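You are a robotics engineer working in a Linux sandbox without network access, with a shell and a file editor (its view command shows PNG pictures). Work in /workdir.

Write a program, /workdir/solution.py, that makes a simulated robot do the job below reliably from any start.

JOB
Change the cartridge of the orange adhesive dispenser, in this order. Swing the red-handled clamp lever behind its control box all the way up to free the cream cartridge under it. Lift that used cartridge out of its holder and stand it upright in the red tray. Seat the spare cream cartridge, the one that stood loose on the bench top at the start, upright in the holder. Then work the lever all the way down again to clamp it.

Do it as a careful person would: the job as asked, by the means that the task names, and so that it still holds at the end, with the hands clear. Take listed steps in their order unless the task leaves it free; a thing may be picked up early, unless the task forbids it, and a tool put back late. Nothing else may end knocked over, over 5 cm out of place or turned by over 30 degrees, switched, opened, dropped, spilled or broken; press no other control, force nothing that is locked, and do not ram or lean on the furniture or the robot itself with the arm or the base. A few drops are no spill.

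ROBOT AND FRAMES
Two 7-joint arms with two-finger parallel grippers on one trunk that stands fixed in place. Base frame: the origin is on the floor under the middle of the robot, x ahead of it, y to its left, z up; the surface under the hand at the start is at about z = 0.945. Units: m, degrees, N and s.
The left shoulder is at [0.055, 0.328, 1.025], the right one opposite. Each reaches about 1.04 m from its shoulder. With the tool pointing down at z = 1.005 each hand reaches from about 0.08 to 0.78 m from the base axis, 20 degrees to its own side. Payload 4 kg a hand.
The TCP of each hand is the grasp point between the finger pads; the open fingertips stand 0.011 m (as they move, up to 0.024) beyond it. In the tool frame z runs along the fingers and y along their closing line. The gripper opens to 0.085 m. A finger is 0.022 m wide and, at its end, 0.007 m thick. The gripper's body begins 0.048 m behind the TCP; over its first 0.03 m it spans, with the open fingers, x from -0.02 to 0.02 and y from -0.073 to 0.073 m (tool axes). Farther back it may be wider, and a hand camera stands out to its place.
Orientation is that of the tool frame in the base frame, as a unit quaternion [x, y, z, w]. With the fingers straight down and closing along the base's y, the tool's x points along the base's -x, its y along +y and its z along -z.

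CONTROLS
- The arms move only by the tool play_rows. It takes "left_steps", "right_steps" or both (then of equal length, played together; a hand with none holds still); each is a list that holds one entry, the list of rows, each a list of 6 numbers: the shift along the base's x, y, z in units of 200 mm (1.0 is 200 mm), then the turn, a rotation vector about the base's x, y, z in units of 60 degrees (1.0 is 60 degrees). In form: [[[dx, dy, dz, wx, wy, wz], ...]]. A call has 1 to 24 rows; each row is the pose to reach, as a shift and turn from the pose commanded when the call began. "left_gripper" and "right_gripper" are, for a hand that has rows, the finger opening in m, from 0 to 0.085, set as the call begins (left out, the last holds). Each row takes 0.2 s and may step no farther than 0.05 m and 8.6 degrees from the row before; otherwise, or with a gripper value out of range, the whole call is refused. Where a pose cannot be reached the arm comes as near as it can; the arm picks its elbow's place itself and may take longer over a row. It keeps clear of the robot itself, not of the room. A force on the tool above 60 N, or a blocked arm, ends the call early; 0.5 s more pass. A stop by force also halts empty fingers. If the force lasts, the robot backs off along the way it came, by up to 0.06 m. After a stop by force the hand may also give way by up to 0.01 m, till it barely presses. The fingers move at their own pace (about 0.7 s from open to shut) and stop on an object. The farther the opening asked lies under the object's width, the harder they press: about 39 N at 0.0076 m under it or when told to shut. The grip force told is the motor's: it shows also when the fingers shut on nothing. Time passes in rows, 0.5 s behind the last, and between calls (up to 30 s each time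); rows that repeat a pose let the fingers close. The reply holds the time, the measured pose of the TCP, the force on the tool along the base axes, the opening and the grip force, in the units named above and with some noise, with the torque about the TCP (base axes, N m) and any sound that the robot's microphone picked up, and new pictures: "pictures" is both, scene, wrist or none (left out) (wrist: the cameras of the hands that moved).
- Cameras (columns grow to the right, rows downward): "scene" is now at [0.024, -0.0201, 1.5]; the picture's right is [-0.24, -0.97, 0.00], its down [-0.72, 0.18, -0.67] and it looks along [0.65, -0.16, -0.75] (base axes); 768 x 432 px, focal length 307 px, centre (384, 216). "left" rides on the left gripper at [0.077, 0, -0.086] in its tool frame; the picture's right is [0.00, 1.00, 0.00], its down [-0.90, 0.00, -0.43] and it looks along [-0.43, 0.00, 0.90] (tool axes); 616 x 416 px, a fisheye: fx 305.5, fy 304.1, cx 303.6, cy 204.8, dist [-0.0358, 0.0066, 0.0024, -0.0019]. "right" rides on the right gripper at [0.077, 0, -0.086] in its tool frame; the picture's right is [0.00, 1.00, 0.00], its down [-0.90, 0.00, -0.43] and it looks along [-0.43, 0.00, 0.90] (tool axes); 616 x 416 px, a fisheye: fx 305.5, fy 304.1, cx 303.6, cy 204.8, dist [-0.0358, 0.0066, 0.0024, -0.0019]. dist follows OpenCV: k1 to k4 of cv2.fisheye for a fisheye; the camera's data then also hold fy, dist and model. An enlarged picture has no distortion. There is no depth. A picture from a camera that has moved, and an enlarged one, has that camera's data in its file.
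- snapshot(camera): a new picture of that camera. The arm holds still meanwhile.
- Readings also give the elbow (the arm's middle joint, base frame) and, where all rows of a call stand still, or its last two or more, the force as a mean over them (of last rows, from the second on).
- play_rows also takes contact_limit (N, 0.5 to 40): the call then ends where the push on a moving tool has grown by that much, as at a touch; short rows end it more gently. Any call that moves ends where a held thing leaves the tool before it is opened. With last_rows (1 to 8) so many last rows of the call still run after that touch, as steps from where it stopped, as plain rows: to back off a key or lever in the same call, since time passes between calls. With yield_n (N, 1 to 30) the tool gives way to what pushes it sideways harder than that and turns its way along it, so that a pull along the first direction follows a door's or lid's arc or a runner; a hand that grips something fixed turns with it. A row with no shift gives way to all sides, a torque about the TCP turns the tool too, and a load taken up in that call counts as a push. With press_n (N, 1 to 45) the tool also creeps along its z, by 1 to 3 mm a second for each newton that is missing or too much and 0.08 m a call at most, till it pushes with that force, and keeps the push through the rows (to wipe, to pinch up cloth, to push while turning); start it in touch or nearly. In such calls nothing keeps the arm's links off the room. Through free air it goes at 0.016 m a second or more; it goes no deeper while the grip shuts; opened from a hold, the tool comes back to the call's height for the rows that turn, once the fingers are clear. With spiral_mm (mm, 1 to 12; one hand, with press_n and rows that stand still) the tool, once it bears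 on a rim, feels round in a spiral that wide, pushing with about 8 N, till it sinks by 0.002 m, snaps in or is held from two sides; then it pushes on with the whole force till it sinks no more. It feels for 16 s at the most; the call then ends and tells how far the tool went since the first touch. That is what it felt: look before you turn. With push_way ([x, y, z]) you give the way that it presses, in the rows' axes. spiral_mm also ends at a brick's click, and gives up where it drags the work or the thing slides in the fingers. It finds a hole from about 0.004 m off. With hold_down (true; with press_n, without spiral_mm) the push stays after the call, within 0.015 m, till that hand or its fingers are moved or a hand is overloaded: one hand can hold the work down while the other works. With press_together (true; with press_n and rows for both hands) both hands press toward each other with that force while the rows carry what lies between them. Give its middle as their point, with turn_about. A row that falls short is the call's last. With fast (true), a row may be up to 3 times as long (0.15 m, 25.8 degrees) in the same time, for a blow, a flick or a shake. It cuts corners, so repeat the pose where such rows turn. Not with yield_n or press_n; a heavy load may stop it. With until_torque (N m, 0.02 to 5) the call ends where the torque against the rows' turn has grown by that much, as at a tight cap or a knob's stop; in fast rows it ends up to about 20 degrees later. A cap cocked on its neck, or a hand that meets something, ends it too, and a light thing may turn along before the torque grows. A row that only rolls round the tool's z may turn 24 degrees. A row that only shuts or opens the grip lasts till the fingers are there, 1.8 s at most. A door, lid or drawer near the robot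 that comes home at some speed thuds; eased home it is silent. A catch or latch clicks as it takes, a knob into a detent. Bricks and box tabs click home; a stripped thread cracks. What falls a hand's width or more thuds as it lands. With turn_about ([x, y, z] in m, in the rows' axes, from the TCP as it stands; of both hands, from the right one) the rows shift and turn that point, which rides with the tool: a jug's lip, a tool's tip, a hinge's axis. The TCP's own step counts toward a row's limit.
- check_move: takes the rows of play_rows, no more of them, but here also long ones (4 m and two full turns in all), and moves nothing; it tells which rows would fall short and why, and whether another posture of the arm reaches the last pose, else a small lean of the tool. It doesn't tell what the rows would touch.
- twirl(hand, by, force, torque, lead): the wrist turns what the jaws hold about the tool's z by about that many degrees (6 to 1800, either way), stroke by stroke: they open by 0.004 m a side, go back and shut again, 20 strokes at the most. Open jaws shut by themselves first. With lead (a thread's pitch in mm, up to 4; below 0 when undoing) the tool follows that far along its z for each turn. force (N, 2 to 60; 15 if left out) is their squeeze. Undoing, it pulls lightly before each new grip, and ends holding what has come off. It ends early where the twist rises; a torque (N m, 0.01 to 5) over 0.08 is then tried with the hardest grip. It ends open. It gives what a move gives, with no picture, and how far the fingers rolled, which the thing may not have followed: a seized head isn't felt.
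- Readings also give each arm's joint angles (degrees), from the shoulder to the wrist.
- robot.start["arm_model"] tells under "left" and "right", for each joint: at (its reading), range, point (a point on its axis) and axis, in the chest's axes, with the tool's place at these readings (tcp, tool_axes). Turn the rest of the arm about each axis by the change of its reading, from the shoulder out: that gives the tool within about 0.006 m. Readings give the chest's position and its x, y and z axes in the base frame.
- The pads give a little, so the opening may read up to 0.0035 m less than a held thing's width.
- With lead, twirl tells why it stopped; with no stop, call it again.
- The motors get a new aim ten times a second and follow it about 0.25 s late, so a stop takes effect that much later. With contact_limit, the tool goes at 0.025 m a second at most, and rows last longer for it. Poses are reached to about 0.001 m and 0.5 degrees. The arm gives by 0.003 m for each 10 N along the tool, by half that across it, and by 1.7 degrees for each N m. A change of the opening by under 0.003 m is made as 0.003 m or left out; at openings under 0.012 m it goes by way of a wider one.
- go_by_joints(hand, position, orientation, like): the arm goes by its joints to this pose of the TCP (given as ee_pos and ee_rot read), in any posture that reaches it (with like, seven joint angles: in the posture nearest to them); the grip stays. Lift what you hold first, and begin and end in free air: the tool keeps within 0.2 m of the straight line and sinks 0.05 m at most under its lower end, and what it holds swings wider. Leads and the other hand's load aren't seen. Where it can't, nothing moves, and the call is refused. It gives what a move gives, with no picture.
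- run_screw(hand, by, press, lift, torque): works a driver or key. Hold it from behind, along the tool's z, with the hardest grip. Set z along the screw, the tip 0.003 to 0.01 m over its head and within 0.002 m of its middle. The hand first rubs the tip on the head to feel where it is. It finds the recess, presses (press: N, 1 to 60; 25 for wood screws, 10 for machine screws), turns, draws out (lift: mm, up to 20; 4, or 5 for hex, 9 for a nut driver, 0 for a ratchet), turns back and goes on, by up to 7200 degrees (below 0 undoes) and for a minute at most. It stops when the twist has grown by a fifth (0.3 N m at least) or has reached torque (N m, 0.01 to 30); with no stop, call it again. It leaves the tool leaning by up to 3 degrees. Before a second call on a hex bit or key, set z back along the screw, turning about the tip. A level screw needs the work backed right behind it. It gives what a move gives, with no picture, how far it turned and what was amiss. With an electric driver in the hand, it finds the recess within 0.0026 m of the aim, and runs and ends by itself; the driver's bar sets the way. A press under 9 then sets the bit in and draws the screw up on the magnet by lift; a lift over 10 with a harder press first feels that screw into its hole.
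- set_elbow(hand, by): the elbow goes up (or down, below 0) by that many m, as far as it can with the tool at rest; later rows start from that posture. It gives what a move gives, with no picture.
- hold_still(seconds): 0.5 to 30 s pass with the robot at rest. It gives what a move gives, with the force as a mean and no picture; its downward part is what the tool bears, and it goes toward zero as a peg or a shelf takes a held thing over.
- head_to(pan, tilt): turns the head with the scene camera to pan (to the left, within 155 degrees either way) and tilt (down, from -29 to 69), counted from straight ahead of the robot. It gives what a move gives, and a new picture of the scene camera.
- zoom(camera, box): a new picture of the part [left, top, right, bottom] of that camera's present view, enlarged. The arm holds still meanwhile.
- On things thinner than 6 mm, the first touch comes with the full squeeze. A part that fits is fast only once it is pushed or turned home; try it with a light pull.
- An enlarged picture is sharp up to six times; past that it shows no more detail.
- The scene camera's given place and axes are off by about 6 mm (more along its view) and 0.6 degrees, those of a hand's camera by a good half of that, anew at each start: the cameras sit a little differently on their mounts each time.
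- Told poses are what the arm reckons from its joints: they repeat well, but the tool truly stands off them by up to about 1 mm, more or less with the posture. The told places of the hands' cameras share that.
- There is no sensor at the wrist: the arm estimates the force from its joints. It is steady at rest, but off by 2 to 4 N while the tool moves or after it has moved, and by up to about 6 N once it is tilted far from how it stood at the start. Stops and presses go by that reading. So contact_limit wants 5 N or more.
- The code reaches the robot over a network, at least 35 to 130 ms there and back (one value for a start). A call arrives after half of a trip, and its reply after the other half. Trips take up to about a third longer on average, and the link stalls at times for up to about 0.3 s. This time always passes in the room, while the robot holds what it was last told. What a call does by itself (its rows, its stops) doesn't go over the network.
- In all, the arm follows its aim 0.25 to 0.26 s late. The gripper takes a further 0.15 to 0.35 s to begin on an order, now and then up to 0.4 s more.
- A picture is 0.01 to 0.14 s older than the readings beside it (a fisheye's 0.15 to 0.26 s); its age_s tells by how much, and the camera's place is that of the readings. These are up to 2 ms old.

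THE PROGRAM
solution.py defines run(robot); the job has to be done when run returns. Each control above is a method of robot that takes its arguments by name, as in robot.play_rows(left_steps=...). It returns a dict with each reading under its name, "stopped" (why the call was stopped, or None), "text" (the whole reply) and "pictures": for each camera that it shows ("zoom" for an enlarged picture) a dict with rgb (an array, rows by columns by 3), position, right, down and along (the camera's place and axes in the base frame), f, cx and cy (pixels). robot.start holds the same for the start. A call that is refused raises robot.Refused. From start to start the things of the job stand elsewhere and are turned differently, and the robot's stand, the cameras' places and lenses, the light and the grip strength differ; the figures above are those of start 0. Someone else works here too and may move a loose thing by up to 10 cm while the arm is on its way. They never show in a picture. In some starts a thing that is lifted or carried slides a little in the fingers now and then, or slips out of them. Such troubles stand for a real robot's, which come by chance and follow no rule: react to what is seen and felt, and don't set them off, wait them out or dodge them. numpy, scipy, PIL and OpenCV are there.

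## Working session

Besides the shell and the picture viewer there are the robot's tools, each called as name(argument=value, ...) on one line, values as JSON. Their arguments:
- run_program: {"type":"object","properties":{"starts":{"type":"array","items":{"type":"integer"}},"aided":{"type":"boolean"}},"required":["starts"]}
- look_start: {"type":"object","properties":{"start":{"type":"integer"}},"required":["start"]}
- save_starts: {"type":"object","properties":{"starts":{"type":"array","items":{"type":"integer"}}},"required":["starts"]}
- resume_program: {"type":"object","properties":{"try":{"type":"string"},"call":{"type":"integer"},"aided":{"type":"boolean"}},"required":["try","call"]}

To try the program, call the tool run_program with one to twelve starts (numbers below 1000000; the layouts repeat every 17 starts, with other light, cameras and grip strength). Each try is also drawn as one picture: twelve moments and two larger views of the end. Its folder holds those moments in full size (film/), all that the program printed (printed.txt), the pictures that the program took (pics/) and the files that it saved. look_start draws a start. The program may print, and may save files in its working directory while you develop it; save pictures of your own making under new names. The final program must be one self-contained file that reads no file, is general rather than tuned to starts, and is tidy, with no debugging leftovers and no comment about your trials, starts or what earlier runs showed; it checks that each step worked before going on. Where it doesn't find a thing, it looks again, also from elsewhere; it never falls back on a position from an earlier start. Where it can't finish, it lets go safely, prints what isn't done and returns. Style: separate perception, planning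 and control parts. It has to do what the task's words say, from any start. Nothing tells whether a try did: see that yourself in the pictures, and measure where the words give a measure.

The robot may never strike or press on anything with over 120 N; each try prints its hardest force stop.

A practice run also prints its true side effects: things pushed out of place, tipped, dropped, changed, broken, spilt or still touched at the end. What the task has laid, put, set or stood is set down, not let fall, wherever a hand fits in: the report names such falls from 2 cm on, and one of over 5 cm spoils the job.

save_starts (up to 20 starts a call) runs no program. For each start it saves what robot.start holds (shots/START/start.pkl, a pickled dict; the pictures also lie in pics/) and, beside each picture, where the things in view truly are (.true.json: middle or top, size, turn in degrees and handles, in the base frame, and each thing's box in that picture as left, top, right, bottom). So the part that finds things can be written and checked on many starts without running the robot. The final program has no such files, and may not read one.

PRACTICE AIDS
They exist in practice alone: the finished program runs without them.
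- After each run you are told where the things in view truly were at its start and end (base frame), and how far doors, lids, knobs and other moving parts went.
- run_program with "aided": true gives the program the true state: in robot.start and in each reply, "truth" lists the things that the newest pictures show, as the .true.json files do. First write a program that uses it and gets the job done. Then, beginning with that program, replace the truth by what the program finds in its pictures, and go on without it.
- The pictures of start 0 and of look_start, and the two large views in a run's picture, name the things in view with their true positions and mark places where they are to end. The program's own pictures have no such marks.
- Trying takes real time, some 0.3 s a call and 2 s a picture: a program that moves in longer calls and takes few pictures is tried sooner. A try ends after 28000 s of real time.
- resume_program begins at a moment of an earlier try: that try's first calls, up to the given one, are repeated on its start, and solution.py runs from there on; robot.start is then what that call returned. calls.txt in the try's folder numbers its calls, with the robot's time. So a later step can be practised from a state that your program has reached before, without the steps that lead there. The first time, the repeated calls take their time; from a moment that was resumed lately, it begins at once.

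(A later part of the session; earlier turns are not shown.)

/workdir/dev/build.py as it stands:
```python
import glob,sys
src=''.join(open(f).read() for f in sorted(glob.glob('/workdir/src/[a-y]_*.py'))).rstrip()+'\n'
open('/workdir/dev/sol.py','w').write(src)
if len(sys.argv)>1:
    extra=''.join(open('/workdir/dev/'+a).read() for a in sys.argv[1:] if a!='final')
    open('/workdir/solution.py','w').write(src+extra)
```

run_program(starts=[119,104], aided=true)

```text
start 119: the program ran to its end; ended at 296 s after 181 calls; force stops 0; side effects: none; picture: runs/023_start119/film.png
truly, at the start (base frame, m): adhesive coupling lever middle [0.644, -0.133, 1.05], turned to 100.1 degrees (shut 0.0, open 103.0); adhesive cartridge middle [0.66, -0.12, 0.953], turned -90.0 degrees; hold tray top [0.264, 0.093, 0.864], turned -167.0 degrees; adhesive cartridge middle [0.363, -0.163, 0.932], turned 44.0 degrees; adhesive holder top [0.66, -0.12, 0.88], turned -90.0 degrees; curing plate heat dial middle [0.309, -0.38, 0.902], turned to -0.0 degrees (shut 0.0, open 180.0); adhesive dispenser dose button middle [0.42, -0.175, 0.915], slid to -0.0 (shut 0.0, open 0.005); adhesive dispenser power switch middle [0.419, -0.095, 0.908], turned to 90.0 degrees (shut 0.0, open 90.0); pleating machine crank middle [0.53, 0.615, 1.026], turned to 0.0 degrees (shut 0.0, open 360.0); parts tray middle [0.264, 0.093, 0.88], turned -167.0 degrees; adhesive turntable middle [0.56, 0.07, 0.929], turned to 0.0 degrees (shut 0.0, open 360.0); pleating roller carriage middle [0.53, 0.63, 0.938], slid to -0.0 (shut 0.0, open 0.012); pleating roller middle [0.53, 0.63, 0.938], turned to 0.0 degrees (shut 0.0, open 360.0); filter end cap middle [0.29, -0.649,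 0.867], turned 90.0 degrees; pleat pack middle [0.491, -0.691, 0.915], turned 90.0 degrees
truly, at the end (base frame, m): adhesive coupling lever middle [0.644, -0.133, 1.05], turned to 100.1 degrees (shut 0.0, open 103.0); adhesive cartridge middle [0.265, 0.094, 0.936], turned -67.0 degrees; hold tray top [0.264, 0.093, 0.864], turned -167.0 degrees; adhesive cartridge middle [0.66, -0.12, 0.952], turned 179.0 degrees; adhesive holder top [0.66, -0.12, 0.88], turned -90.0 degrees; adhesive dispenser dose button middle [0.42, -0.175, 0.915], slid to -0.0 (shut 0.0, open 0.005); adhesive dispenser power switch middle [0.419, -0.095, 0.908], turned to 90.0 degrees (shut 0.0, open 90.0); curing plate heat dial middle [0.309, -0.38, 0.902], turned to -0.0 degrees (shut 0.0, open 180.0)
truly, parts that move: adhesive coupling lever turns from 0 (shut) to 103 (open) degrees: 100.1 at the start, -0 to 100.1 on the way, 100.1 at the end; curing plate heat dial turns from 0 (shut) to 180 (open) degrees: -0 at the start, -0 to -0 on the way, -0 at the end; adhesive dispenser dose button slides from 0 (shut) to 5 (open) mm: -0 at the start, -0 to -0 on the way, -0 at the end; adhesive dispenser power switch turns from 0 (shut) to 90 (open) degrees: 90 at the start, 90 to 90 on the way, 90 at the end; pleating machine crank turns from 0 (shut) to 360 (open) degrees: 0 at the start, 0 to 0 on the way, 0 at the end; adhesive turntable turns from 0 (shut) to 360 (open) degrees: 0 at the start, 0 to 0 on the way, 0 at the end; pleating roller carriage slides from 0 (shut) to 12 (open) mm: -0 at the start, -0 to -0 on the way, -0 at the end; pleating roller turns from 0 (shut) to 360 (open) degrees: 0 at the start, 0 to 0 on the way, 0 at the end
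Setback: the used cartridge has slid too far to be carried.
Setback: the spare cartridge has slid too far to be carried.
The cartridge is changed and clamped.

start 104: the program ran to its end; ended at 252 s after 175 calls; force stops 0; side effects: none; picture: runs/023_start104/film.png
truly, at the start (base frame, m): adhesive coupling lever middle [0.694, -0.083, 1.05], turned to 100.1 degrees (shut 0.0, open 103.0); adhesive cartridge middle [0.71, -0.07, 0.953], turned -90.0 degrees; hold tray top [0.319, 0.179, 0.864], turned -154.0 degrees; adhesive cartridge middle [0.414, -0.148, 0.932], turned -112.0 degrees; adhesive holder top [0.71, -0.07, 0.88], turned -90.0 degrees; curing plate heat dial middle [0.359, -0.33, 0.902], turned to -0.0 degrees (shut 0.0, open 180.0); parts tray middle [0.319, 0.179, 0.88], turned -154.0 degrees; adhesive dispenser dose button middle [0.47, -0.125, 0.915], slid to -0.0 (shut 0.0, open 0.005); adhesive dispenser power switch middle [0.469, -0.045, 0.908], turned to 90.0 degrees (shut 0.0, open 90.0); adhesive turntable middle [0.61, 0.12, 0.929], turned to 0.0 degrees (shut 0.0, open 360.0); pleating machine crank middle [0.58, 0.665, 1.026], turned to 0.0 degrees (shut 0.0, open 360.0); pleat pack middle [0.541, -0.641, 0.915], turned 90.0 degrees; filter end cap middle [0.288, -0.64, 0.867], turned 90.0 degrees; pleating roller carriage middle [0.58, 0.68, 0.938], slid to -0.0 (shut 0.0, open 0.012); pleating roller middle [0.58, 0.68, 0.938], turned to 0.0 degrees (shut 0.0, open 360.0)
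truly, at the end (base frame, m): adhesive coupling lever middle [0.694, -0.083, 1.05], turned to 100.1 degrees (shut 0.0, open 103.0); adhesive cartridge middle [0.32, 0.179, 0.936], turned -74.0 degrees; hold tray top [0.319, 0.179, 0.864], turned -154.0 degrees; adhesive cartridge middle [0.71, -0.071, 0.952], turned -90.0 degrees; adhesive holder top [0.71, -0.07, 0.88], turned -90.0 degrees; curing plate heat dial middle [0.359, -0.33, 0.902], turned to -0.0 degrees (shut 0.0, open 180.0); adhesive dispenser dose button middle [0.47, -0.125, 0.915], slid to -0.0 (shut 0.0, open 0.005); adhesive dispenser power switch middle [0.469, -0.045, 0.908], turned to 90.0 degrees (shut 0.0, open 90.0)
truly, parts that move: adhesive coupling lever turns from 0 (shut) to 103 (open) degrees: 100.1 at the start, -0 to 100.1 on the way, 100.1 at the end; curing plate heat dial turns from 0 (shut) to 180 (open) degrees: -0 at the start, -0 to -0 on the way, -0 at the end; adhesive dispenser dose button slides from 0 (shut) to 5 (open) mm: -0 at the start, -0 to -0 on the way, -0 at the end; adhesive dispenser power switch turns from 0 (shut) to 90 (open) degrees: 90 at the start, 90 to 90 on the way, 90 at the end; adhesive turntable turns from 0 (shut) to 360 (open) degrees: 0 at the start, 0 to 0 on the way, 0 at the end; pleating machine crank turns from 0 (shut) to 360 (open) degrees: 0 at the start, 0 to 0 on the way, 0 at the end; pleating roller carriage slides from 0 (shut) to 12 (open) mm: -0 at the start, -0 to -0 on the way, -0 at the end; pleating roller turns from 0 (shut) to 360 (open) degrees: 0 at the start, 0 to 0 on the way, 0 at the end
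Setback: the used cartridge has slid too far to be carried.
Setback: the spare cartridge has slid too far to be carried.
The cartridge is changed and clamped.
```

```bash
cd /workdir/dev; python build.py dbg.py
```

```text
(no output)
```

run_program(starts=[132,133,134,135,136,137,138,139,140,141,142,143])

```text
start 132: the program ran to its end; ended at 189 s after 132 calls; force stops 0; side effects: none; picture: runs/024_start132/film.png
truly, at the start (base frame, m): adhesive coupling lever middle [0.694, -0.033, 1.05], turned to 100.1 degrees (shut 0.0, open 103.0); adhesive cartridge middle [0.71, -0.02, 0.953], turned -90.0 degrees; hold tray top [0.377, 0.184, 0.864], turned 77.0 degrees; adhesive cartridge middle [0.277, -0.074, 0.932], turned -92.0 degrees; curing plate heat dial middle [0.359, -0.28, 0.902], turned to -0.0 degrees (shut 0.0, open 180.0); parts tray middle [0.377, 0.184, 0.88], turned 77.0 degrees; adhesive dispenser dose button middle [0.47, -0.075, 0.915], slid to -0.0 (shut 0.0, open 0.005); adhesive turntable middle [0.61, 0.17, 0.929], turned to 0.0 degrees (shut 0.0, open 360.0); pleat pack middle [0.541, -0.591, 0.915], turned 90.0 degrees; filter end cap middle [0.307, -0.59, 0.867], turned 90.0 degrees; adhesive dispenser power switch middle [0.469, 0.005, 0.908], turned to 90.0 degrees (shut 0.0, open 90.0); pleating machine crank middle [0.58, 0.715, 1.026], turned to 0.0 degrees (shut 0.0, open 360.0)
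truly, at the end (base frame, m): adhesive coupling lever middle [0.694, -0.033, 1.05], turned to 100.1 degrees (shut 0.0, open 103.0); adhesive cartridge middle [0.377, 0.184, 0.936], turned -73.0 degrees; hold tray top [0.377, 0.184, 0.864], turned 77.0 degrees; adhesive cartridge middle [0.71, -0.02, 0.952], turned -91.0 degrees; curing plate heat dial middle [0.359, -0.28, 0.902], turned to -0.0 degrees (shut 0.0, open 180.0); adhesive dispenser dose button middle [0.47, -0.075, 0.915], slid to -0.0 (shut 0.0, open 0.005); adhesive dispenser power switch middle [0.469, 0.005, 0.908], turned to 90.0 degrees (shut 0.0, open 90.0)
truly, parts that move: adhesive coupling lever turns from 0 (shut) to 103 (open) degrees: 100.1 at the start, -0 to 100.1 on the way, 100.1 at the end; curing plate heat dial turns from 0 (shut) to 180 (open) degrees: -0 at the start, -0 to -0 on the way, -0 at the end; adhesive dispenser dose button slides from 0 (shut) to 5 (open) mm: -0 at the start, -0 to -0 on the way, -0 at the end; adhesive turntable turns from 0 (shut) to 360 (open) degrees: 0 at the start, 0 to 0 on the way, 0 at the end; adhesive dispenser power switch turns from 0 (shut) to 90 (open) degrees: 90 at the start, 90 to 90 on the way, 90 at the end; pleating machine crank turns from 0 (shut) to 360 (open) degrees: 0 at the start, 0 to 0 on the way, 0 at the end
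The cartridge is changed and clamped.

start 133: the program ran to its end; ended at 214 s after 141 calls; force stops 0; side effects: none; picture: runs/024_start133/film.png
truly, at the start (base frame, m): adhesive coupling lever middle [0.694, -0.083, 1.05], turned to 100.1 degrees (shut 0.0, open 103.0); adhesive cartridge middle [0.71, -0.07, 0.953], turned -90.0 degrees; hold tray top [0.297, 0.006, 0.864], turned 11.0 degrees; adhesive cartridge middle [0.383, -0.164, 0.932], turned -144.0 degrees; adhesive holder top [0.71, -0.07, 0.88], turned -90.0 degrees; curing plate heat dial middle [0.359, -0.33, 0.902], turned to -0.0 degrees (shut 0.0, open 180.0); adhesive dispenser dose button middle [0.47, -0.125, 0.915], slid to -0.0 (shut 0.0, open 0.005); adhesive dispenser power switch middle [0.469, -0.045, 0.908], turned to 90.0 degrees (shut 0.0, open 90.0); adhesive turntable middle [0.61, 0.12, 0.929], turned to 0.0 degrees (shut 0.0, open 360.0); pleating machine crank middle [0.58, 0.665, 1.026], turned to 0.0 degrees (shut 0.0, open 360.0); pleat pack middle [0.541, -0.641, 0.915], turned 90.0 degrees; filter end cap middle [0.28, -0.64, 0.867], turned 90.0 degrees; parts tray middle [0.297, 0.006, 0.88], turned 11.0 degrees; pleating roller carriage middle [0.58, 0.68, 0.938], slid to -0.0 (shut 0.0, open 0.012); pleating roller middle [0.58, 0.68, 0.938], turned to 0.0 degrees (shut 0.0, open 360.0)
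truly, at the end (base frame, m): adhesive coupling lever middle [0.694, -0.083, 1.05], turned to 100.1 degrees (shut 0.0, open 103.0); adhesive cartridge middle [0.298, 0.006, 0.936], turned -79.0 degrees; hold tray top [0.297, 0.006, 0.864], turned 11.0 degrees; adhesive cartridge middle [0.709, -0.07, 0.952], turned 180.0 degrees; adhesive holder top [0.71, -0.07, 0.88], turned -90.0 degrees; curing plate heat dial middle [0.359, -0.33, 0.902], turned to -0.0 degrees (shut 0.0, open 180.0); adhesive dispenser dose button middle [0.47, -0.125, 0.915], slid to -0.0 (shut 0.0, open 0.005); adhesive dispenser power switch middle [0.469, -0.045, 0.908], turned to 90.0 degrees (shut 0.0, open 90.0); parts tray middle [0.297, 0.006, 0.88], turned 11.0 degrees
truly, parts that move: adhesive coupling lever turns from 0 (shut) to 103 (open) degrees: 100.1 at the start, -0 to 100.1 on the way, 100.1 at the end; curing plate heat dial turns from 0 (shut) to 180 (open) degrees: -0 at the start, -0 to -0 on the way, -0 at the end; adhesive dispenser dose button slides from 0 (shut) to 5 (open) mm: -0 at the start, -0 to -0 on the way, -0 at the end; adhesive dispenser power switch turns from 0 (shut) to 90 (open) degrees: 90 at the start, 90 to 90 on the way, 90 at the end; adhesive turntable turns from 0 (shut) to 360 (open) degrees: 0 at the start, 0 to 0 on the way, 0 at the end; pleating machine crank turns from 0 (shut) to 360 (open) degrees: 0 at the start, 0 to 0 on the way, 0 at the end; pleating roller carriage slides from 0 (shut) to 12 (open) mm: -0 at the start, -0 to -0 on the way, -0 at the end; pleating roller turns from 0 (shut) to 360 (open) degrees: 0 at the start, 0 to 0 on the way, 0 at the end
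The cartridge is changed and clamped.

start 134: the program ran to its end; ended at 200 s after 131 calls; force stops 0; side effects: none; picture: runs/024_start134/film.png
truly, at the start (base frame, m): adhesive coupling lever middle [0.694, -0.033, 1.05], turned to 100.1 degrees (shut 0.0, open 103.0); adhesive cartridge middle [0.71, -0.02, 0.953], turned -90.0 degrees; hold tray top [0.372, 0.111, 0.864], turned -76.0 degrees; adhesive cartridge middle [0.433, -0.115, 0.932], turned 103.0 degrees; curing plate heat dial middle [0.359, -0.28, 0.902], turned to -0.0 degrees (shut 0.0, open 180.0); parts tray middle [0.372, 0.111, 0.88], turned -76.0 degrees; adhesive dispenser dose button middle [0.47, -0.075, 0.915], slid to -0.0 (shut 0.0, open 0.005); adhesive turntable middle [0.61, 0.17, 0.929], turned to 0.0 degrees (shut 0.0, open 360.0); filter end cap middle [0.395, -0.59, 0.867], turned 90.0 degrees; pleat pack middle [0.541, -0.591, 0.915], turned 90.0 degrees; adhesive dispenser power switch middle [0.469, 0.005, 0.908], turned to 90.0 degrees (shut 0.0, open 90.0); pleating machine crank middle [0.58, 0.715, 1.026], turned to 0.0 degrees (shut 0.0, open 360.0)
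truly, at the end (base frame, m): adhesive coupling lever middle [0.694, -0.033, 1.05], turned to 100.1 degrees (shut 0.0, open 103.0); adhesive cartridge middle [0.377, 0.112, 0.936], turned -76.0 degrees; hold tray top [0.372, 0.111, 0.864], turned -76.0 degrees; adhesive cartridge middle [0.71, -0.02, 0.952], turned 90.0 degrees; curing plate heat dial middle [0.359, -0.28, 0.902], turned to -0.0 degrees (shut 0.0, open 180.0); adhesive dispenser dose button middle [0.47, -0.075, 0.915], slid to -0.0 (shut 0.0, open 0.005); adhesive dispenser power switch middle [0.469, 0.005, 0.908], turned to 90.0 degrees (shut 0.0, open 90.0)
truly, parts that move: adhesive coupling lever turns from 0 (shut) to 103 (open) degrees: 100.1 at the start, -0 to 100.1 on the way, 100.1 at the end; curing plate heat dial turns from 0 (shut) to 180 (open) degrees: -0 at the start, -0 to -0 on the way, -0 at the end; adhesive dispenser dose button slides from 0 (shut) to 5 (open) mm: -0 at the start, -0 to -0 on the way, -0 at the end; adhesive turntable turns from 0 (shut) to 360 (open) degrees: 0 at the start, 0 to 0 on the way, 0 at the end; adhesive dispenser power switch turns from 0 (shut) to 90 (open) degrees: 90 at the start, 90 to 90 on the way, 90 at the end; pleating machine crank turns from 0 (shut) to 360 (open) degrees: 0 at the start, 0 to 0 on the way, 0 at the end
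The cartridge is changed and clamped.

start 135: the program ran to its end; ended at 204 s after 132 calls; force stops 0; side effects: none; picture: runs/024_start135/film.png
truly, at the start (base frame, m): adhesive coupling lever middle [0.644, -0.033, 1.05], turned to 100.1 degrees (shut 0.0, open 103.0); adhesive cartridge middle [0.66, -0.02, 0.953], turned -90.0 degrees; hold tray top [0.334, 0.322, 0.864], turned -131.0 degrees; adhesive cartridge middle [0.326, -0.078, 0.932], turned 166.0 degrees; adhesive holder top [0.66, -0.02, 0.88], turned -90.0 degrees; curing plate heat dial middle [0.309, -0.28, 0.902], turned to -0.0 degrees (shut 0.0, open 180.0); parts tray middle [0.334, 0.322, 0.88], turned -131.0 degrees; adhesive turntable middle [0.56, 0.17, 0.929], turned to 0.0 degrees (shut 0.0, open 360.0); adhesive dispenser dose button middle [0.42, -0.075, 0.915], slid to -0.0 (shut 0.0, open 0.005); pleat pack middle [0.491, -0.591, 0.915], turned 90.0 degrees; filter end cap middle [0.29, -0.562, 0.867], turned 90.0 degrees; adhesive dispenser power switch middle [0.419, 0.005, 0.908], turned to 90.0 degrees (shut 0.0, open 90.0); pleating machine crank middle [0.53, 0.715, 1.026], turned to 0.0 degrees (shut 0.0, open 360.0); filter end cap middle [0.29, -0.687, 0.867], turned 90.0 degrees
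truly, at the end (base frame, m): adhesive coupling lever middle [0.644, -0.033, 1.05], turned to 100.1 degrees (shut 0.0, open 103.0); adhesive cartridge middle [0.335, 0.322, 0.936], turned -71.0 degrees; hold tray top [0.334, 0.322, 0.864], turned -131.0 degrees; adhesive cartridge middle [0.66, -0.021, 0.952], turned 180.0 degrees; adhesive holder top [0.66, -0.02, 0.88], turned -90.0 degrees; curing plate heat dial middle [0.309, -0.28, 0.902], turned to -0.0 degrees (shut 0.0, open 180.0); adhesive dispenser dose button middle [0.42, -0.075, 0.915], slid to -0.0 (shut 0.0, open 0.005); adhesive dispenser power switch middle [0.419, 0.005, 0.908], turned to 90.0 degrees (shut 0.0, open 90.0)
truly, parts that move: adhesive coupling lever turns from 0 (shut) to 103 (open) degrees: 100.1 at the start, -0 to 100.1 on the way, 100.1 at the end; curing plate heat dial turns from 0 (shut) to 180 (open) degrees: -0 at the start, -0 to -0 on the way, -0 at the end; adhesive turntable turns from 0 (shut) to 360 (open) degrees: 0 at the start, 0 to 0 on the way, 0 at the end; adhesive dispenser dose button slides from 0 (shut) to 5 (open) mm: -0 at the start, -0 to -0 on the way, -0 at the end; adhesive dispenser power switch turns from 0 (shut) to 90 (open) degrees: 90 at the start, 90 to 90 on the way, 90 at the end; pleating machine crank turns from 0 (shut) to 360 (open) degrees: 0 at the start, 0 to 0 on the way, 0 at the end
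The cartridge is changed and clamped.

start 136: the program ran to its end; ended at 284 s after 177 calls; force stops 0; side effects: none; picture: runs/024_start136/film.png
truly, at the start (base frame, m): adhesive coupling lever middle [0.644, -0.133, 1.05], turned to 100.1 degrees (shut 0.0, open 103.0); adhesive cartridge middle [0.66, -0.12, 0.953], turned -90.0 degrees; hold tray top [0.264, 0.093, 0.864], turned -167.0 degrees; adhesive cartridge middle [0.363, -0.163, 0.932], turned 44.0 degrees; adhesive holder top [0.66, -0.12, 0.88], turned -90.0 degrees; curing plate heat dial middle [0.309, -0.38, 0.902], turned to -0.0 degrees (shut 0.0, open 180.0); adhesive dispenser dose button middle [0.42, -0.175, 0.915], slid to -0.0 (shut 0.0, open 0.005); adhesive dispenser power switch middle [0.419, -0.095, 0.908], turned to 90.0 degrees (shut 0.0, open 90.0); pleating machine crank middle [0.53, 0.615, 1.026], turned to 0.0 degrees (shut 0.0, open 360.0); parts tray middle [0.264, 0.093, 0.88], turned -167.0 degrees; adhesive turntable middle [0.56, 0.07, 0.929], turned to 0.0 degrees (shut 0.0, open 360.0); pleating roller middle [0.53, 0.63, 0.938], turned to 0.0 degrees (shut 0.0, open 360.0); pleating roller carriage middle [0.53, 0.63, 0.938], slid to -0.0 (shut 0.0, open 0.012); filter end cap middle [0.29, -0.649, 0.867], turned 90.0 degrees; pleat pack middle [0.491, -0.691, 0.915], turned 90.0 degrees
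truly, at the end (base frame, m): adhesive coupling lever middle [0.644, -0.133, 1.05], turned to 100.1 degrees (shut 0.0, open 103.0); adhesive cartridge middle [0.265, 0.093, 0.936], turned -67.0 degrees; hold tray top [0.264, 0.093, 0.864], turned -167.0 degrees; adhesive cartridge middle [0.66, -0.121, 0.952], turned 180.0 degrees; adhesive holder top [0.66, -0.12, 0.88], turned -90.0 degrees; adhesive dispenser dose button middle [0.42, -0.175, 0.915], slid to -0.0 (shut 0.0, open 0.005); adhesive dispenser power switch middle [0.419, -0.095, 0.908], turned to 90.0 degrees (shut 0.0, open 90.0); curing plate heat dial middle [0.309, -0.38, 0.902], turned to -0.0 degrees (shut 0.0, open 180.0)
truly, parts that move: adhesive coupling lever turns from 0 (shut) to 103 (open) degrees: 100.1 at the start, -0 to 100.1 on the way, 100.1 at the end; curing plate heat dial turns from 0 (shut) to 180 (open) degrees: -0 at the start, -0 to -0 on the way, -0 at the end; adhesive dispenser dose button slides from 0 (shut) to 5 (open) mm: -0 at the start, -0 to -0 on the way, -0 at the end; adhesive dispenser power switch turns from 0 (shut) to 90 (open) degrees: 90 at the start, 90 to 90 on the way, 90 at the end; pleating machine crank turns from 0 (shut) to 360 (open) degrees: 0 at the start, 0 to 0 on the way, 0 at the end; adhesive turntable turns from 0 (shut) to 360 (open) degrees: 0 at the start, 0 to 0 on the way, 0 at the end; pleating roller turns from 0 (shut) to 360 (open) degrees: 0 at the start, 0 to 0 on the way, 0 at the end; pleating roller carriage slides from 0 (shut) to 12 (open) mm: -0 at the start, -0 to -0 on the way, -0 at the end
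Setback: the cartridge slipped out of the fingers.
The cartridge is changed and clamped.

start 137: the program ran to its end; ended at 292 s after 179 calls; force stops 0; side effects: none; picture: runs/024_start137/film.png
truly, at the start (base frame, m): adhesive coupling lever middle [0.644, -0.083, 1.05], turned to 100.1 degrees (shut 0.0, open 103.0); adhesive cartridge middle [0.66, -0.07, 0.953], turned -90.0 degrees; hold tray top [0.376, 0.28, 0.864], turned 160.0 degrees; adhesive cartridge middle [0.215, -0.108, 0.932], turned 39.0 degrees; adhesive holder top [0.66, -0.07, 0.88], turned -90.0 degrees; curing plate heat dial middle [0.309, -0.33, 0.902], turned to -0.0 degrees (shut 0.0, open 180.0); parts tray middle [0.376, 0.28, 0.88], turned 160.0 degrees; adhesive dispenser dose button middle [0.42, -0.125, 0.915], slid to -0.0 (shut 0.0, open 0.005); adhesive turntable middle [0.56, 0.12, 0.929], turned to 0.0 degrees (shut 0.0, open 360.0); adhesive dispenser power switch middle [0.419, -0.045, 0.908], turned to 90.0 degrees (shut 0.0, open 90.0); pleating machine crank middle [0.53, 0.665, 1.026], turned to 0.0 degrees (shut 0.0, open 360.0); pleat pack middle [0.491, -0.641, 0.915], turned 90.0 degrees; pleating roller carriage middle [0.53, 0.68, 0.938], slid to -0.0 (shut 0.0, open 0.012); pleating roller middle [0.53, 0.68, 0.938], turned to 0.0 degrees (shut 0.0, open 360.0); filter end cap middle [0.238, -0.64, 0.867], turned 90.0 degrees
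truly, at the end (base frame, m): adhesive coupling lever middle [0.644, -0.083, 1.05], turned to 100.1 degrees (shut 0.0, open 103.0); adhesive cartridge middle [0.377, 0.281, 0.936], turned -70.0 degrees; hold tray top [0.376, 0.28, 0.864], turned 160.0 degrees; adhesive cartridge middle [0.662, -0.071, 0.952], turned 90.0 degrees; adhesive holder top [0.66, -0.07, 0.88], turned -90.0 degrees; adhesive dispenser dose button middle [0.42, -0.125, 0.915], slid to -0.0 (shut 0.0, open 0.005); curing plate heat dial middle [0.309, -0.33, 0.902], turned to -0.0 degrees (shut 0.0, open 180.0); adhesive dispenser power switch middle [0.419, -0.045, 0.908], turned to 90.0 degrees (shut 0.0, open 90.0)
truly, parts that move: adhesive coupling lever turns from 0 (shut) to 103 (open) degrees: 100.1 at the start, -0 to 100.1 on the way, 100.1 at the end; curing plate heat dial turns from 0 (shut) to 180 (open) degrees: -0 at the start, -0 to -0 on the way, -0 at the end; adhesive dispenser dose button slides from 0 (shut) to 5 (open) mm: -0 at the start, -0 to -0 on the way, -0 at the end; adhesive turntable turns from 0 (shut) to 360 (open) degrees: 0 at the start, 0 to 0 on the way, 0 at the end; adhesive dispenser power switch turns from 0 (shut) to 90 (open) degrees: 90 at the start, 90 to 90 on the way, 90 at the end; pleating machine crank turns from 0 (shut) to 360 (open) degrees: 0 at the start, 0 to 0 on the way, 0 at the end; pleating roller carriage slides from 0 (shut) to 12 (open) mm: -0 at the start, -0 to -0 on the way, -0 at the end; pleating roller turns from 0 (shut) to 360 (open) degrees: 0 at the start, 0 to 0 on the way, 0 at the end
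Setback: the cartridge slipped out of the fingers.
The cartridge is changed and clamped.

start 138: the program ran to its end; ended at 196 s after 130 calls; force stops 0; side effects: none; picture: runs/024_start138/film.png
truly, at the start (base frame, m): adhesive coupling lever middle [0.694, -0.083, 1.05], turned to 100.1 degrees (shut 0.0, open 103.0); adhesive cartridge middle [0.71, -0.07, 0.953], turned -90.0 degrees; hold tray top [0.319, 0.179, 0.864], turned -154.0 degrees; adhesive cartridge middle [0.414, -0.148, 0.932], turned -112.0 degrees; adhesive holder top [0.71, -0.07, 0.88], turned -90.0 degrees; curing plate heat dial middle [0.359, -0.33, 0.902], turned to -0.0 degrees (shut 0.0, open 180.0); parts tray middle [0.319, 0.179, 0.88], turned -154.0 degrees; adhesive dispenser dose button middle [0.47, -0.125, 0.915], slid to -0.0 (shut 0.0, open 0.005); adhesive dispenser power switch middle [0.469, -0.045, 0.908], turned to 90.0 degrees (shut 0.0, open 90.0); adhesive turntable middle [0.61, 0.12, 0.929], turned to 0.0 degrees (shut 0.0, open 360.0); pleating machine crank middle [0.58, 0.665, 1.026], turned to 0.0 degrees (shut 0.0, open 360.0); pleat pack middle [0.541, -0.641, 0.915], turned 90.0 degrees; filter end cap middle [0.288, -0.64, 0.867], turned 90.0 degrees; pleating roller carriage middle [0.58, 0.68, 0.938], slid to -0.0 (shut 0.0, open 0.012); pleating roller middle [0.58, 0.68, 0.938], turned to 0.0 degrees (shut 0.0, open 360.0)
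truly, at the end (base frame, m): adhesive coupling lever middle [0.694, -0.083, 1.05], turned to 100.1 degrees (shut 0.0, open 103.0); adhesive cartridge middle [0.32, 0.18, 0.936], turned -74.0 degrees; hold tray top [0.319, 0.179, 0.864], turned -154.0 degrees; adhesive cartridge middle [0.711, -0.07, 0.952], turned -90.0 degrees; adhesive holder top [0.71, -0.07, 0.88], turned -90.0 degrees; curing plate heat dial middle [0.359, -0.33, 0.902], turned to -0.0 degrees (shut 0.0, open 180.0); adhesive dispenser dose button middle [0.47, -0.125, 0.915], slid to -0.0 (shut 0.0, open 0.005); adhesive dispenser power switch middle [0.469, -0.045, 0.908], turned to 90.0 degrees (shut 0.0, open 90.0)
truly, parts that move: adhesive coupling lever turns from 0 (shut) to 103 (open) degrees: 100.1 at the start, -0 to 100.1 on the way, 100.1 at the end; curing plate heat dial turns from 0 (shut) to 180 (open) degrees: -0 at the start, -0 to -0 on the way, -0 at the end; adhesive dispenser dose button slides from 0 (shut) to 5 (open) mm: -0 at the start, -0 to -0 on the way, -0 at the end; adhesive dispenser power switch turns from 0 (shut) to 90 (open) degrees: 90 at the start, 90 to 90 on the way, 90 at the end; adhesive turntable turns from 0 (shut) to 360 (open) degrees: 0 at the start, 0 to 0 on the way, 0 at the end; pleating machine crank turns from 0 (shut) to 360 (open) degrees: 0 at the start, 0 to 0 on the way, 0 at the end; pleating roller carriage slides from 0 (shut) to 12 (open) mm: -0 at the start, -0 to -0 on the way, -0 at the end; pleating roller turns from 0 (shut) to 360 (open) degrees: 0 at the start, 0 to 0 on the way, 0 at the end
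The cartridge is changed and clamped.

start 139: the program ran to its end; ended at 235 s after 173 calls; force stops 0; side effects: none; picture: runs/024_start139/film.png
truly, at the start (base frame, m): adhesive coupling lever middle [0.644, -0.083, 1.05], turned to 100.1 degrees (shut 0.0, open 103.0); adhesive cartridge middle [0.66, -0.07, 0.953], turned -90.0 degrees; hold tray top [0.262, 0.067, 0.864], turned -134.0 degrees; adhesive cartridge middle [0.343, -0.167, 0.932], turned 173.0 degrees; adhesive holder top [0.66, -0.07, 0.88], turned -90.0 degrees; curing plate heat dial middle [0.309, -0.33, 0.902], turned to -0.0 degrees (shut 0.0, open 180.0); adhesive dispenser dose button middle [0.42, -0.125, 0.915], slid to -0.0 (shut 0.0, open 0.005); adhesive turntable middle [0.56, 0.12, 0.929], turned to 0.0 degrees (shut 0.0, open 360.0); adhesive dispenser power switch middle [0.419, -0.045, 0.908], turned to 90.0 degrees (shut 0.0, open 90.0); pleating machine crank middle [0.53, 0.665, 1.026], turned to 0.0 degrees (shut 0.0, open 360.0); filter end cap middle [0.29, -0.604, 0.867], turned 90.0 degrees; parts tray middle [0.262, 0.067, 0.88], turned -134.0 degrees; pleat pack middle [0.491, -0.641, 0.915], turned 90.0 degrees; pleating roller middle [0.53, 0.68, 0.938], turned to 0.0 degrees (shut 0.0, open 360.0); pleating roller carriage middle [0.53, 0.68, 0.938], slid to -0.0 (shut 0.0, open 0.012)
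truly, at the end (base frame, m): adhesive coupling lever middle [0.644, -0.083, 1.05], turned to 100.1 degrees (shut 0.0, open 103.0); adhesive cartridge middle [0.263, 0.067, 0.936], turned -74.0 degrees; hold tray top [0.262, 0.067, 0.864], turned -134.0 degrees; adhesive cartridge middle [0.66, -0.071, 0.952], turned -180.0 degrees; adhesive holder top [0.66, -0.07, 0.88], turned -90.0 degrees; adhesive dispenser dose button middle [0.42, -0.125, 0.915], slid to -0.0 (shut 0.0, open 0.005); curing plate heat dial middle [0.309, -0.33, 0.902], turned to -0.0 degrees (shut 0.0, open 180.0); adhesive dispenser power switch middle [0.419, -0.045, 0.908], turned to 90.0 degrees (shut 0.0, open 90.0)
truly, parts that move: adhesive coupling lever turns from 0 (shut) to 103 (open) degrees: 100.1 at the start, -0 to 100.1 on the way, 100.1 at the end; curing plate heat dial turns from 0 (shut) to 180 (open) degrees: -0 at the start, -0 to -0 on the way, -0 at the end; adhesive dispenser dose button slides from 0 (shut) to 5 (open) mm: -0 at the start, -0 to -0 on the way, -0 at the end; adhesive turntable turns from 0 (shut) to 360 (open) degrees: 0 at the start, 0 to 0 on the way, 0 at the end; adhesive dispenser power switch turns from 0 (shut) to 90 (open) degrees: 90 at the start, 90 to 90 on the way, 90 at the end; pleating machine crank turns from 0 (shut) to 360 (open) degrees: 0 at the start, 0 to 0 on the way, 0 at the end; pleating roller turns from 0 (shut) to 360 (open) degrees: 0 at the start, 0 to 0 on the way, 0 at the end; pleating roller carriage slides from 0 (shut) to 12 (open) mm: -0 at the start, -0 to -0 on the way, -0 at the end
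Setback: the spare cartridge has slid too far to be carried.
Setback: the spare cartridge has slid too far to be carried.
The cartridge is changed and clamped.

start 140: the program ran to its end; ended at 201 s after 131 calls; force stops 0; side effects: none; picture: runs/024_start140/film.png
truly, at the start (base frame, m): adhesive coupling lever middle [0.644, -0.183, 1.05], turned to 100.1 degrees (shut 0.0, open 103.0); adhesive cartridge middle [0.66, -0.17, 0.953], turned -90.0 degrees; hold tray top [0.338, 0.233, 0.864], turned -161.0 degrees; adhesive cartridge middle [0.238, -0.213, 0.932], turned -43.0 degrees; adhesive holder top [0.66, -0.17, 0.88], turned -90.0 degrees; adhesive dispenser dose button middle [0.42, -0.225, 0.915], slid to -0.0 (shut 0.0, open 0.005); curing plate heat dial middle [0.309, -0.43, 0.902], turned to -0.0 degrees (shut 0.0, open 180.0); parts tray middle [0.338, 0.233, 0.88], turned -161.0 degrees; adhesive dispenser power switch middle [0.419, -0.145, 0.908], turned to 90.0 degrees (shut 0.0, open 90.0); pleating machine crank middle [0.53, 0.565, 1.026], turned to 0.0 degrees (shut 0.0, open 360.0); pleating roller middle [0.53, 0.58, 0.938], turned to 0.0 degrees (shut 0.0, open 360.0); pleating roller carriage middle [0.53, 0.58, 0.938], slid to -0.0 (shut 0.0, open 0.012); adhesive turntable middle [0.56, 0.02, 0.929], turned to 0.0 degrees (shut 0.0, open 360.0); filter paper reel middle [0.74, 0.58, 1.15], turned to 0.0 degrees (shut 0.0, open 360.0)
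truly, at the end (base frame, m): adhesive coupling lever middle [0.644, -0.183, 1.05], turned to 100.1 degrees (shut 0.0, open 103.0); adhesive cartridge middle [0.339, 0.232, 0.936], turned -71.0 degrees; hold tray top [0.338, 0.233, 0.864], turned -161.0 degrees; adhesive cartridge middle [0.661, -0.17, 0.952], turned 0.0 degrees; adhesive holder top [0.66, -0.17, 0.88], turned -90.0 degrees; adhesive dispenser dose button middle [0.42, -0.225, 0.915], slid to -0.0 (shut 0.0, open 0.005); adhesive dispenser power switch middle [0.419, -0.145, 0.908], turned to 90.0 degrees (shut 0.0, open 90.0); curing plate heat dial middle [0.309, -0.43, 0.902], turned to -0.0 degrees (shut 0.0, open 180.0); adhesive turntable middle [0.56, 0.02, 0.929], turned to 0.0 degrees (shut 0.0, open 360.0)
truly, parts that move: adhesive coupling lever turns from 0 (shut) to 103 (open) degrees: 100.1 at the start, -0 to 100.1 on the way, 100.1 at the end; adhesive dispenser dose button slides from 0 (shut) to 5 (open) mm: -0 at the start, -0 to -0 on the way, -0 at the end; curing plate heat dial turns from 0 (shut) to 180 (open) degrees: -0 at the start, -0 to -0 on the way, -0 at the end; adhesive dispenser power switch turns from 0 (shut) to 90 (open) degrees: 90 at the start, 90 to 90 on the way, 90 at the end; pleating machine crank turns from 0 (shut) to 360 (open) degrees: 0 at the start, 0 to 0 on the way, 0 at the end; pleating roller turns from 0 (shut) to 360 (open) degrees: 0 at the start, 0 to 0 on the way, 0 at the end; pleating roller carriage slides from 0 (shut) to 12 (open) mm: -0 at the start, -0 to -0 on the way, -0 at the end; adhesive turntable turns from 0 (shut) to 360 (open) degrees: 0 at the start, 0 to 0 on the way, 0 at the end
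The cartridge is changed and clamped.

start 141: the program ran to its end; ended at 183 s after 131 calls; force stops 0; side effects: none; picture: runs/024_start141/film.png
truly, at the start (base frame, m): adhesive coupling lever middle [0.694, -0.033, 1.05], turned to 100.1 degrees (shut 0.0, open 103.0); adhesive cartridge middle [0.71, -0.02, 0.953], turned -90.0 degrees; hold tray top [0.34, 0.23, 0.864], turned -125.0 degrees; adhesive cartridge middle [0.335, -0.052, 0.932], turned -92.0 degrees; adhesive holder top [0.71, -0.02, 0.88], turned -90.0 degrees; curing plate heat dial middle [0.359, -0.28, 0.902], turned to -0.0 degrees (shut 0.0, open 180.0); parts tray middle [0.34, 0.23, 0.88], turned -125.0 degrees; adhesive dispenser dose button middle [0.47, -0.075, 0.915], slid to -0.0 (shut 0.0, open 0.005); adhesive turntable middle [0.61, 0.17, 0.929], turned to 0.0 degrees (shut 0.0, open 360.0); filter end cap middle [0.385, -0.59, 0.867], turned 90.0 degrees; pleat pack middle [0.541, -0.591, 0.915], turned 90.0 degrees; adhesive dispenser power switch middle [0.469, 0.005, 0.908], turned to 90.0 degrees (shut 0.0, open 90.0); pleating machine crank middle [0.58, 0.715, 1.026], turned to 0.0 degrees (shut 0.0, open 360.0)
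truly, at the end (base frame, m): adhesive coupling lever middle [0.694, -0.033, 1.05], turned to 100.1 degrees (shut 0.0, open 103.0); adhesive cartridge middle [0.34, 0.23, 0.936], turned -75.0 degrees; hold tray top [0.34, 0.23, 0.864], turned -125.0 degrees; adhesive cartridge middle [0.71, -0.02, 0.952], turned -90.0 degrees; adhesive holder top [0.71, -0.02, 0.88], turned -90.0 degrees; curing plate heat dial middle [0.359, -0.28, 0.902], turned to -0.0 degrees (shut 0.0, open 180.0); adhesive dispenser dose button middle [0.47, -0.075, 0.915], slid to -0.0 (shut 0.0, open 0.005); adhesive dispenser power switch middle [0.469, 0.005, 0.908], turned to 90.0 degrees (shut 0.0, open 90.0)
truly, parts that move: adhesive coupling lever turns from 0 (shut) to 103 (open) degrees: 100.1 at the start, -0 to 100.1 on the way, 100.1 at the end; curing plate heat dial turns from 0 (shut) to 180 (open) degrees: -0 at the start, -0 to -0 on the way, -0 at the end; adhesive dispenser dose button slides from 0 (shut) to 5 (open) mm: -0 at the start, -0 to -0 on the way, -0 at the end; adhesive turntable turns from 0 (shut) to 360 (open) degrees: 0 at the start, 0 to 0 on the way, 0 at the end; adhesive dispenser power switch turns from 0 (shut) to 90 (open) degrees: 90 at the start, 90 to 90 on the way, 90 at the end; pleating machine crank turns from 0 (shut) to 360 (open) degrees: 0 at the start, 0 to 0 on the way, 0 at the end
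The cartridge is changed and clamped.

start 142: the program ran to its end; ended at 210 s after 131 calls; force stops 0; side effects: none; picture: runs/024_start142/film.png
truly, at the start (base frame, m): adhesive coupling lever middle [0.644, -0.083, 1.05], turned to 100.1 degrees (shut 0.0, open 103.0); adhesive cartridge middle [0.66, -0.07, 0.953], turned -90.0 degrees; hold tray top [0.33, 0.213, 0.864], turned 52.0 degrees; adhesive cartridge middle [0.284, -0.099, 0.932], turned 45.0 degrees; adhesive holder top [0.66, -0.07, 0.88], turned -90.0 degrees; curing plate heat dial middle [0.309, -0.33, 0.902], turned to -0.0 degrees (shut 0.0, open 180.0); parts tray middle [0.33, 0.213, 0.88], turned 52.0 degrees; adhesive dispenser dose button middle [0.42, -0.125, 0.915], slid to -0.0 (shut 0.0, open 0.005); adhesive turntable middle [0.56, 0.12, 0.929], turned to 0.0 degrees (shut 0.0, open 360.0); adhesive dispenser power switch middle [0.419, -0.045, 0.908], turned to 90.0 degrees (shut 0.0, open 90.0); pleating machine crank middle [0.53, 0.665, 1.026], turned to 0.0 degrees (shut 0.0, open 360.0); pleat pack middle [0.491, -0.641, 0.915], turned 90.0 degrees; filter end cap middle [0.321, -0.64, 0.867], turned 90.0 degrees; pleating roller middle [0.53, 0.68, 0.938], turned to 0.0 degrees (shut 0.0, open 360.0); pleating roller carriage middle [0.53, 0.68, 0.938], slid to -0.0 (shut 0.0, open 0.012)
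truly, at the end (base frame, m): adhesive coupling lever middle [0.644, -0.083, 1.05], turned to 100.1 degrees (shut 0.0, open 103.0); adhesive cartridge middle [0.331, 0.214, 0.936], turned -68.0 degrees; hold tray top [0.33, 0.213, 0.864], turned 52.0 degrees; adhesive cartridge middle [0.661, -0.07, 0.952], turned 0.0 degrees; adhesive holder top [0.66, -0.07, 0.88], turned -90.0 degrees; adhesive dispenser dose button middle [0.42, -0.125, 0.915], slid to -0.0 (shut 0.0, open 0.005); curing plate heat dial middle [0.309, -0.33, 0.902], turned to -0.0 degrees (shut 0.0, open 180.0); adhesive dispenser power switch middle [0.419, -0.045, 0.908], turned to 90.0 degrees (shut 0.0, open 90.0)
truly, parts that move: adhesive coupling lever turns from 0 (shut) to 103 (open) degrees: 100.1 at the start, -0 to 100.1 on the way, 100.1 at the end; curing plate heat dial turns from 0 (shut) to 180 (open) degrees: -0 at the start, -0 to -0 on the way, -0 at the end; adhesive dispenser dose button slides from 0 (shut) to 5 (open) mm: -0 at the start, -0 to -0 on the way, -0 at the end; adhesive turntable turns from 0 (shut) to 360 (open) degrees: 0 at the start, 0 to 0 on the way, 0 at the end; adhesive dispenser power switch turns from 0 (shut) to 90 (open) degrees: 90 at the start, 90 to 90 on the way, 90 at the end; pleating machine crank turns from 0 (shut) to 360 (open) degrees: 0 at the start, 0 to 0 on the way, 0 at the end; pleating roller turns from 0 (shut) to 360 (open) degrees: 0 at the start, 0 to 0 on the way, 0 at the end; pleating roller carriage slides from 0 (shut) to 12 (open) mm: -0 at the start, -0 to -0 on the way, -0 at the end
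The cartridge is changed and clamped.

start 143: the program ran to its end; ended at 196 s after 131 calls; force stops 0; side effects: none; picture: runs/024_start143/film.png
truly, at the start (base frame, m): adhesive coupling lever middle [0.644, -0.033, 1.05], turned to 100.1 degrees (shut 0.0, open 103.0); adhesive cartridge middle [0.66, -0.02, 0.953], turned -90.0 degrees; hold tray top [0.25, 0.098, 0.864], turned -104.0 degrees; adhesive cartridge middle [0.374, -0.096, 0.932], turned -24.0 degrees; adhesive holder top [0.66, -0.02, 0.88], turned -90.0 degrees; curing plate heat dial middle [0.309, -0.28, 0.902], turned to -0.0 degrees (shut 0.0, open 180.0); adhesive turntable middle [0.56, 0.17, 0.929], turned to 0.0 degrees (shut 0.0, open 360.0); adhesive dispenser dose button middle [0.42, -0.075, 0.915], slid to -0.0 (shut 0.0, open 0.005); filter end cap middle [0.29, -0.545, 0.867], turned 90.0 degrees; pleat pack middle [0.491, -0.591, 0.915], turned 90.0 degrees; parts tray middle [0.25, 0.098, 0.88], turned -104.0 degrees; adhesive dispenser power switch middle [0.419, 0.005, 0.908], turned to 90.0 degrees (shut 0.0, open 90.0); pleating machine crank middle [0.53, 0.715, 1.026], turned to 0.0 degrees (shut 0.0, open 360.0); filter end cap middle [0.29, -0.67, 0.867], turned 90.0 degrees
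truly, at the end (base frame, m): adhesive coupling lever middle [0.644, -0.033, 1.05], turned to 100.1 degrees (shut 0.0, open 103.0); adhesive cartridge middle [0.25, 0.098, 0.936], turned -64.0 degrees; hold tray top [0.25, 0.098, 0.864], turned -104.0 degrees; adhesive cartridge middle [0.661, -0.021, 0.952], turned 0.0 degrees; adhesive holder top [0.66, -0.02, 0.88], turned -90.0 degrees; curing plate heat dial middle [0.309, -0.28, 0.902], turned to -0.0 degrees (shut 0.0, open 180.0); adhesive dispenser dose button middle [0.42, -0.075, 0.915], slid to -0.0 (shut 0.0, open 0.005); adhesive dispenser power switch middle [0.419, 0.005, 0.908], turned to 90.0 degrees (shut 0.0, open 90.0)
truly, parts that move: adhesive coupling lever turns from 0 (shut) to 103 (open) degrees: 100.1 at the start, -0 to 100.1 on the way, 100.1 at the end; curing plate heat dial turns from 0 (shut) to 180 (open) degrees: -0 at the start, -0 to -0 on the way, -0 at the end; adhesive turntable turns from 0 (shut) to 360 (open) degrees: 0 at the start, 0 to 0 on the way, 0 at the end; adhesive dispenser dose button slides from 0 (shut) to 5 (open) mm: -0 at the start, -0 to -0 on the way, -0 at the end; adhesive dispenser power switch turns from 0 (shut) to 90 (open) degrees: 90 at the start, 90 to 90 on the way, 90 at the end; pleating machine crank turns from 0 (shut) to 360 (open) degrees: 0 at the start, 0 to 0 on the way, 0 at the end
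The cartridge is changed and clamped.
```

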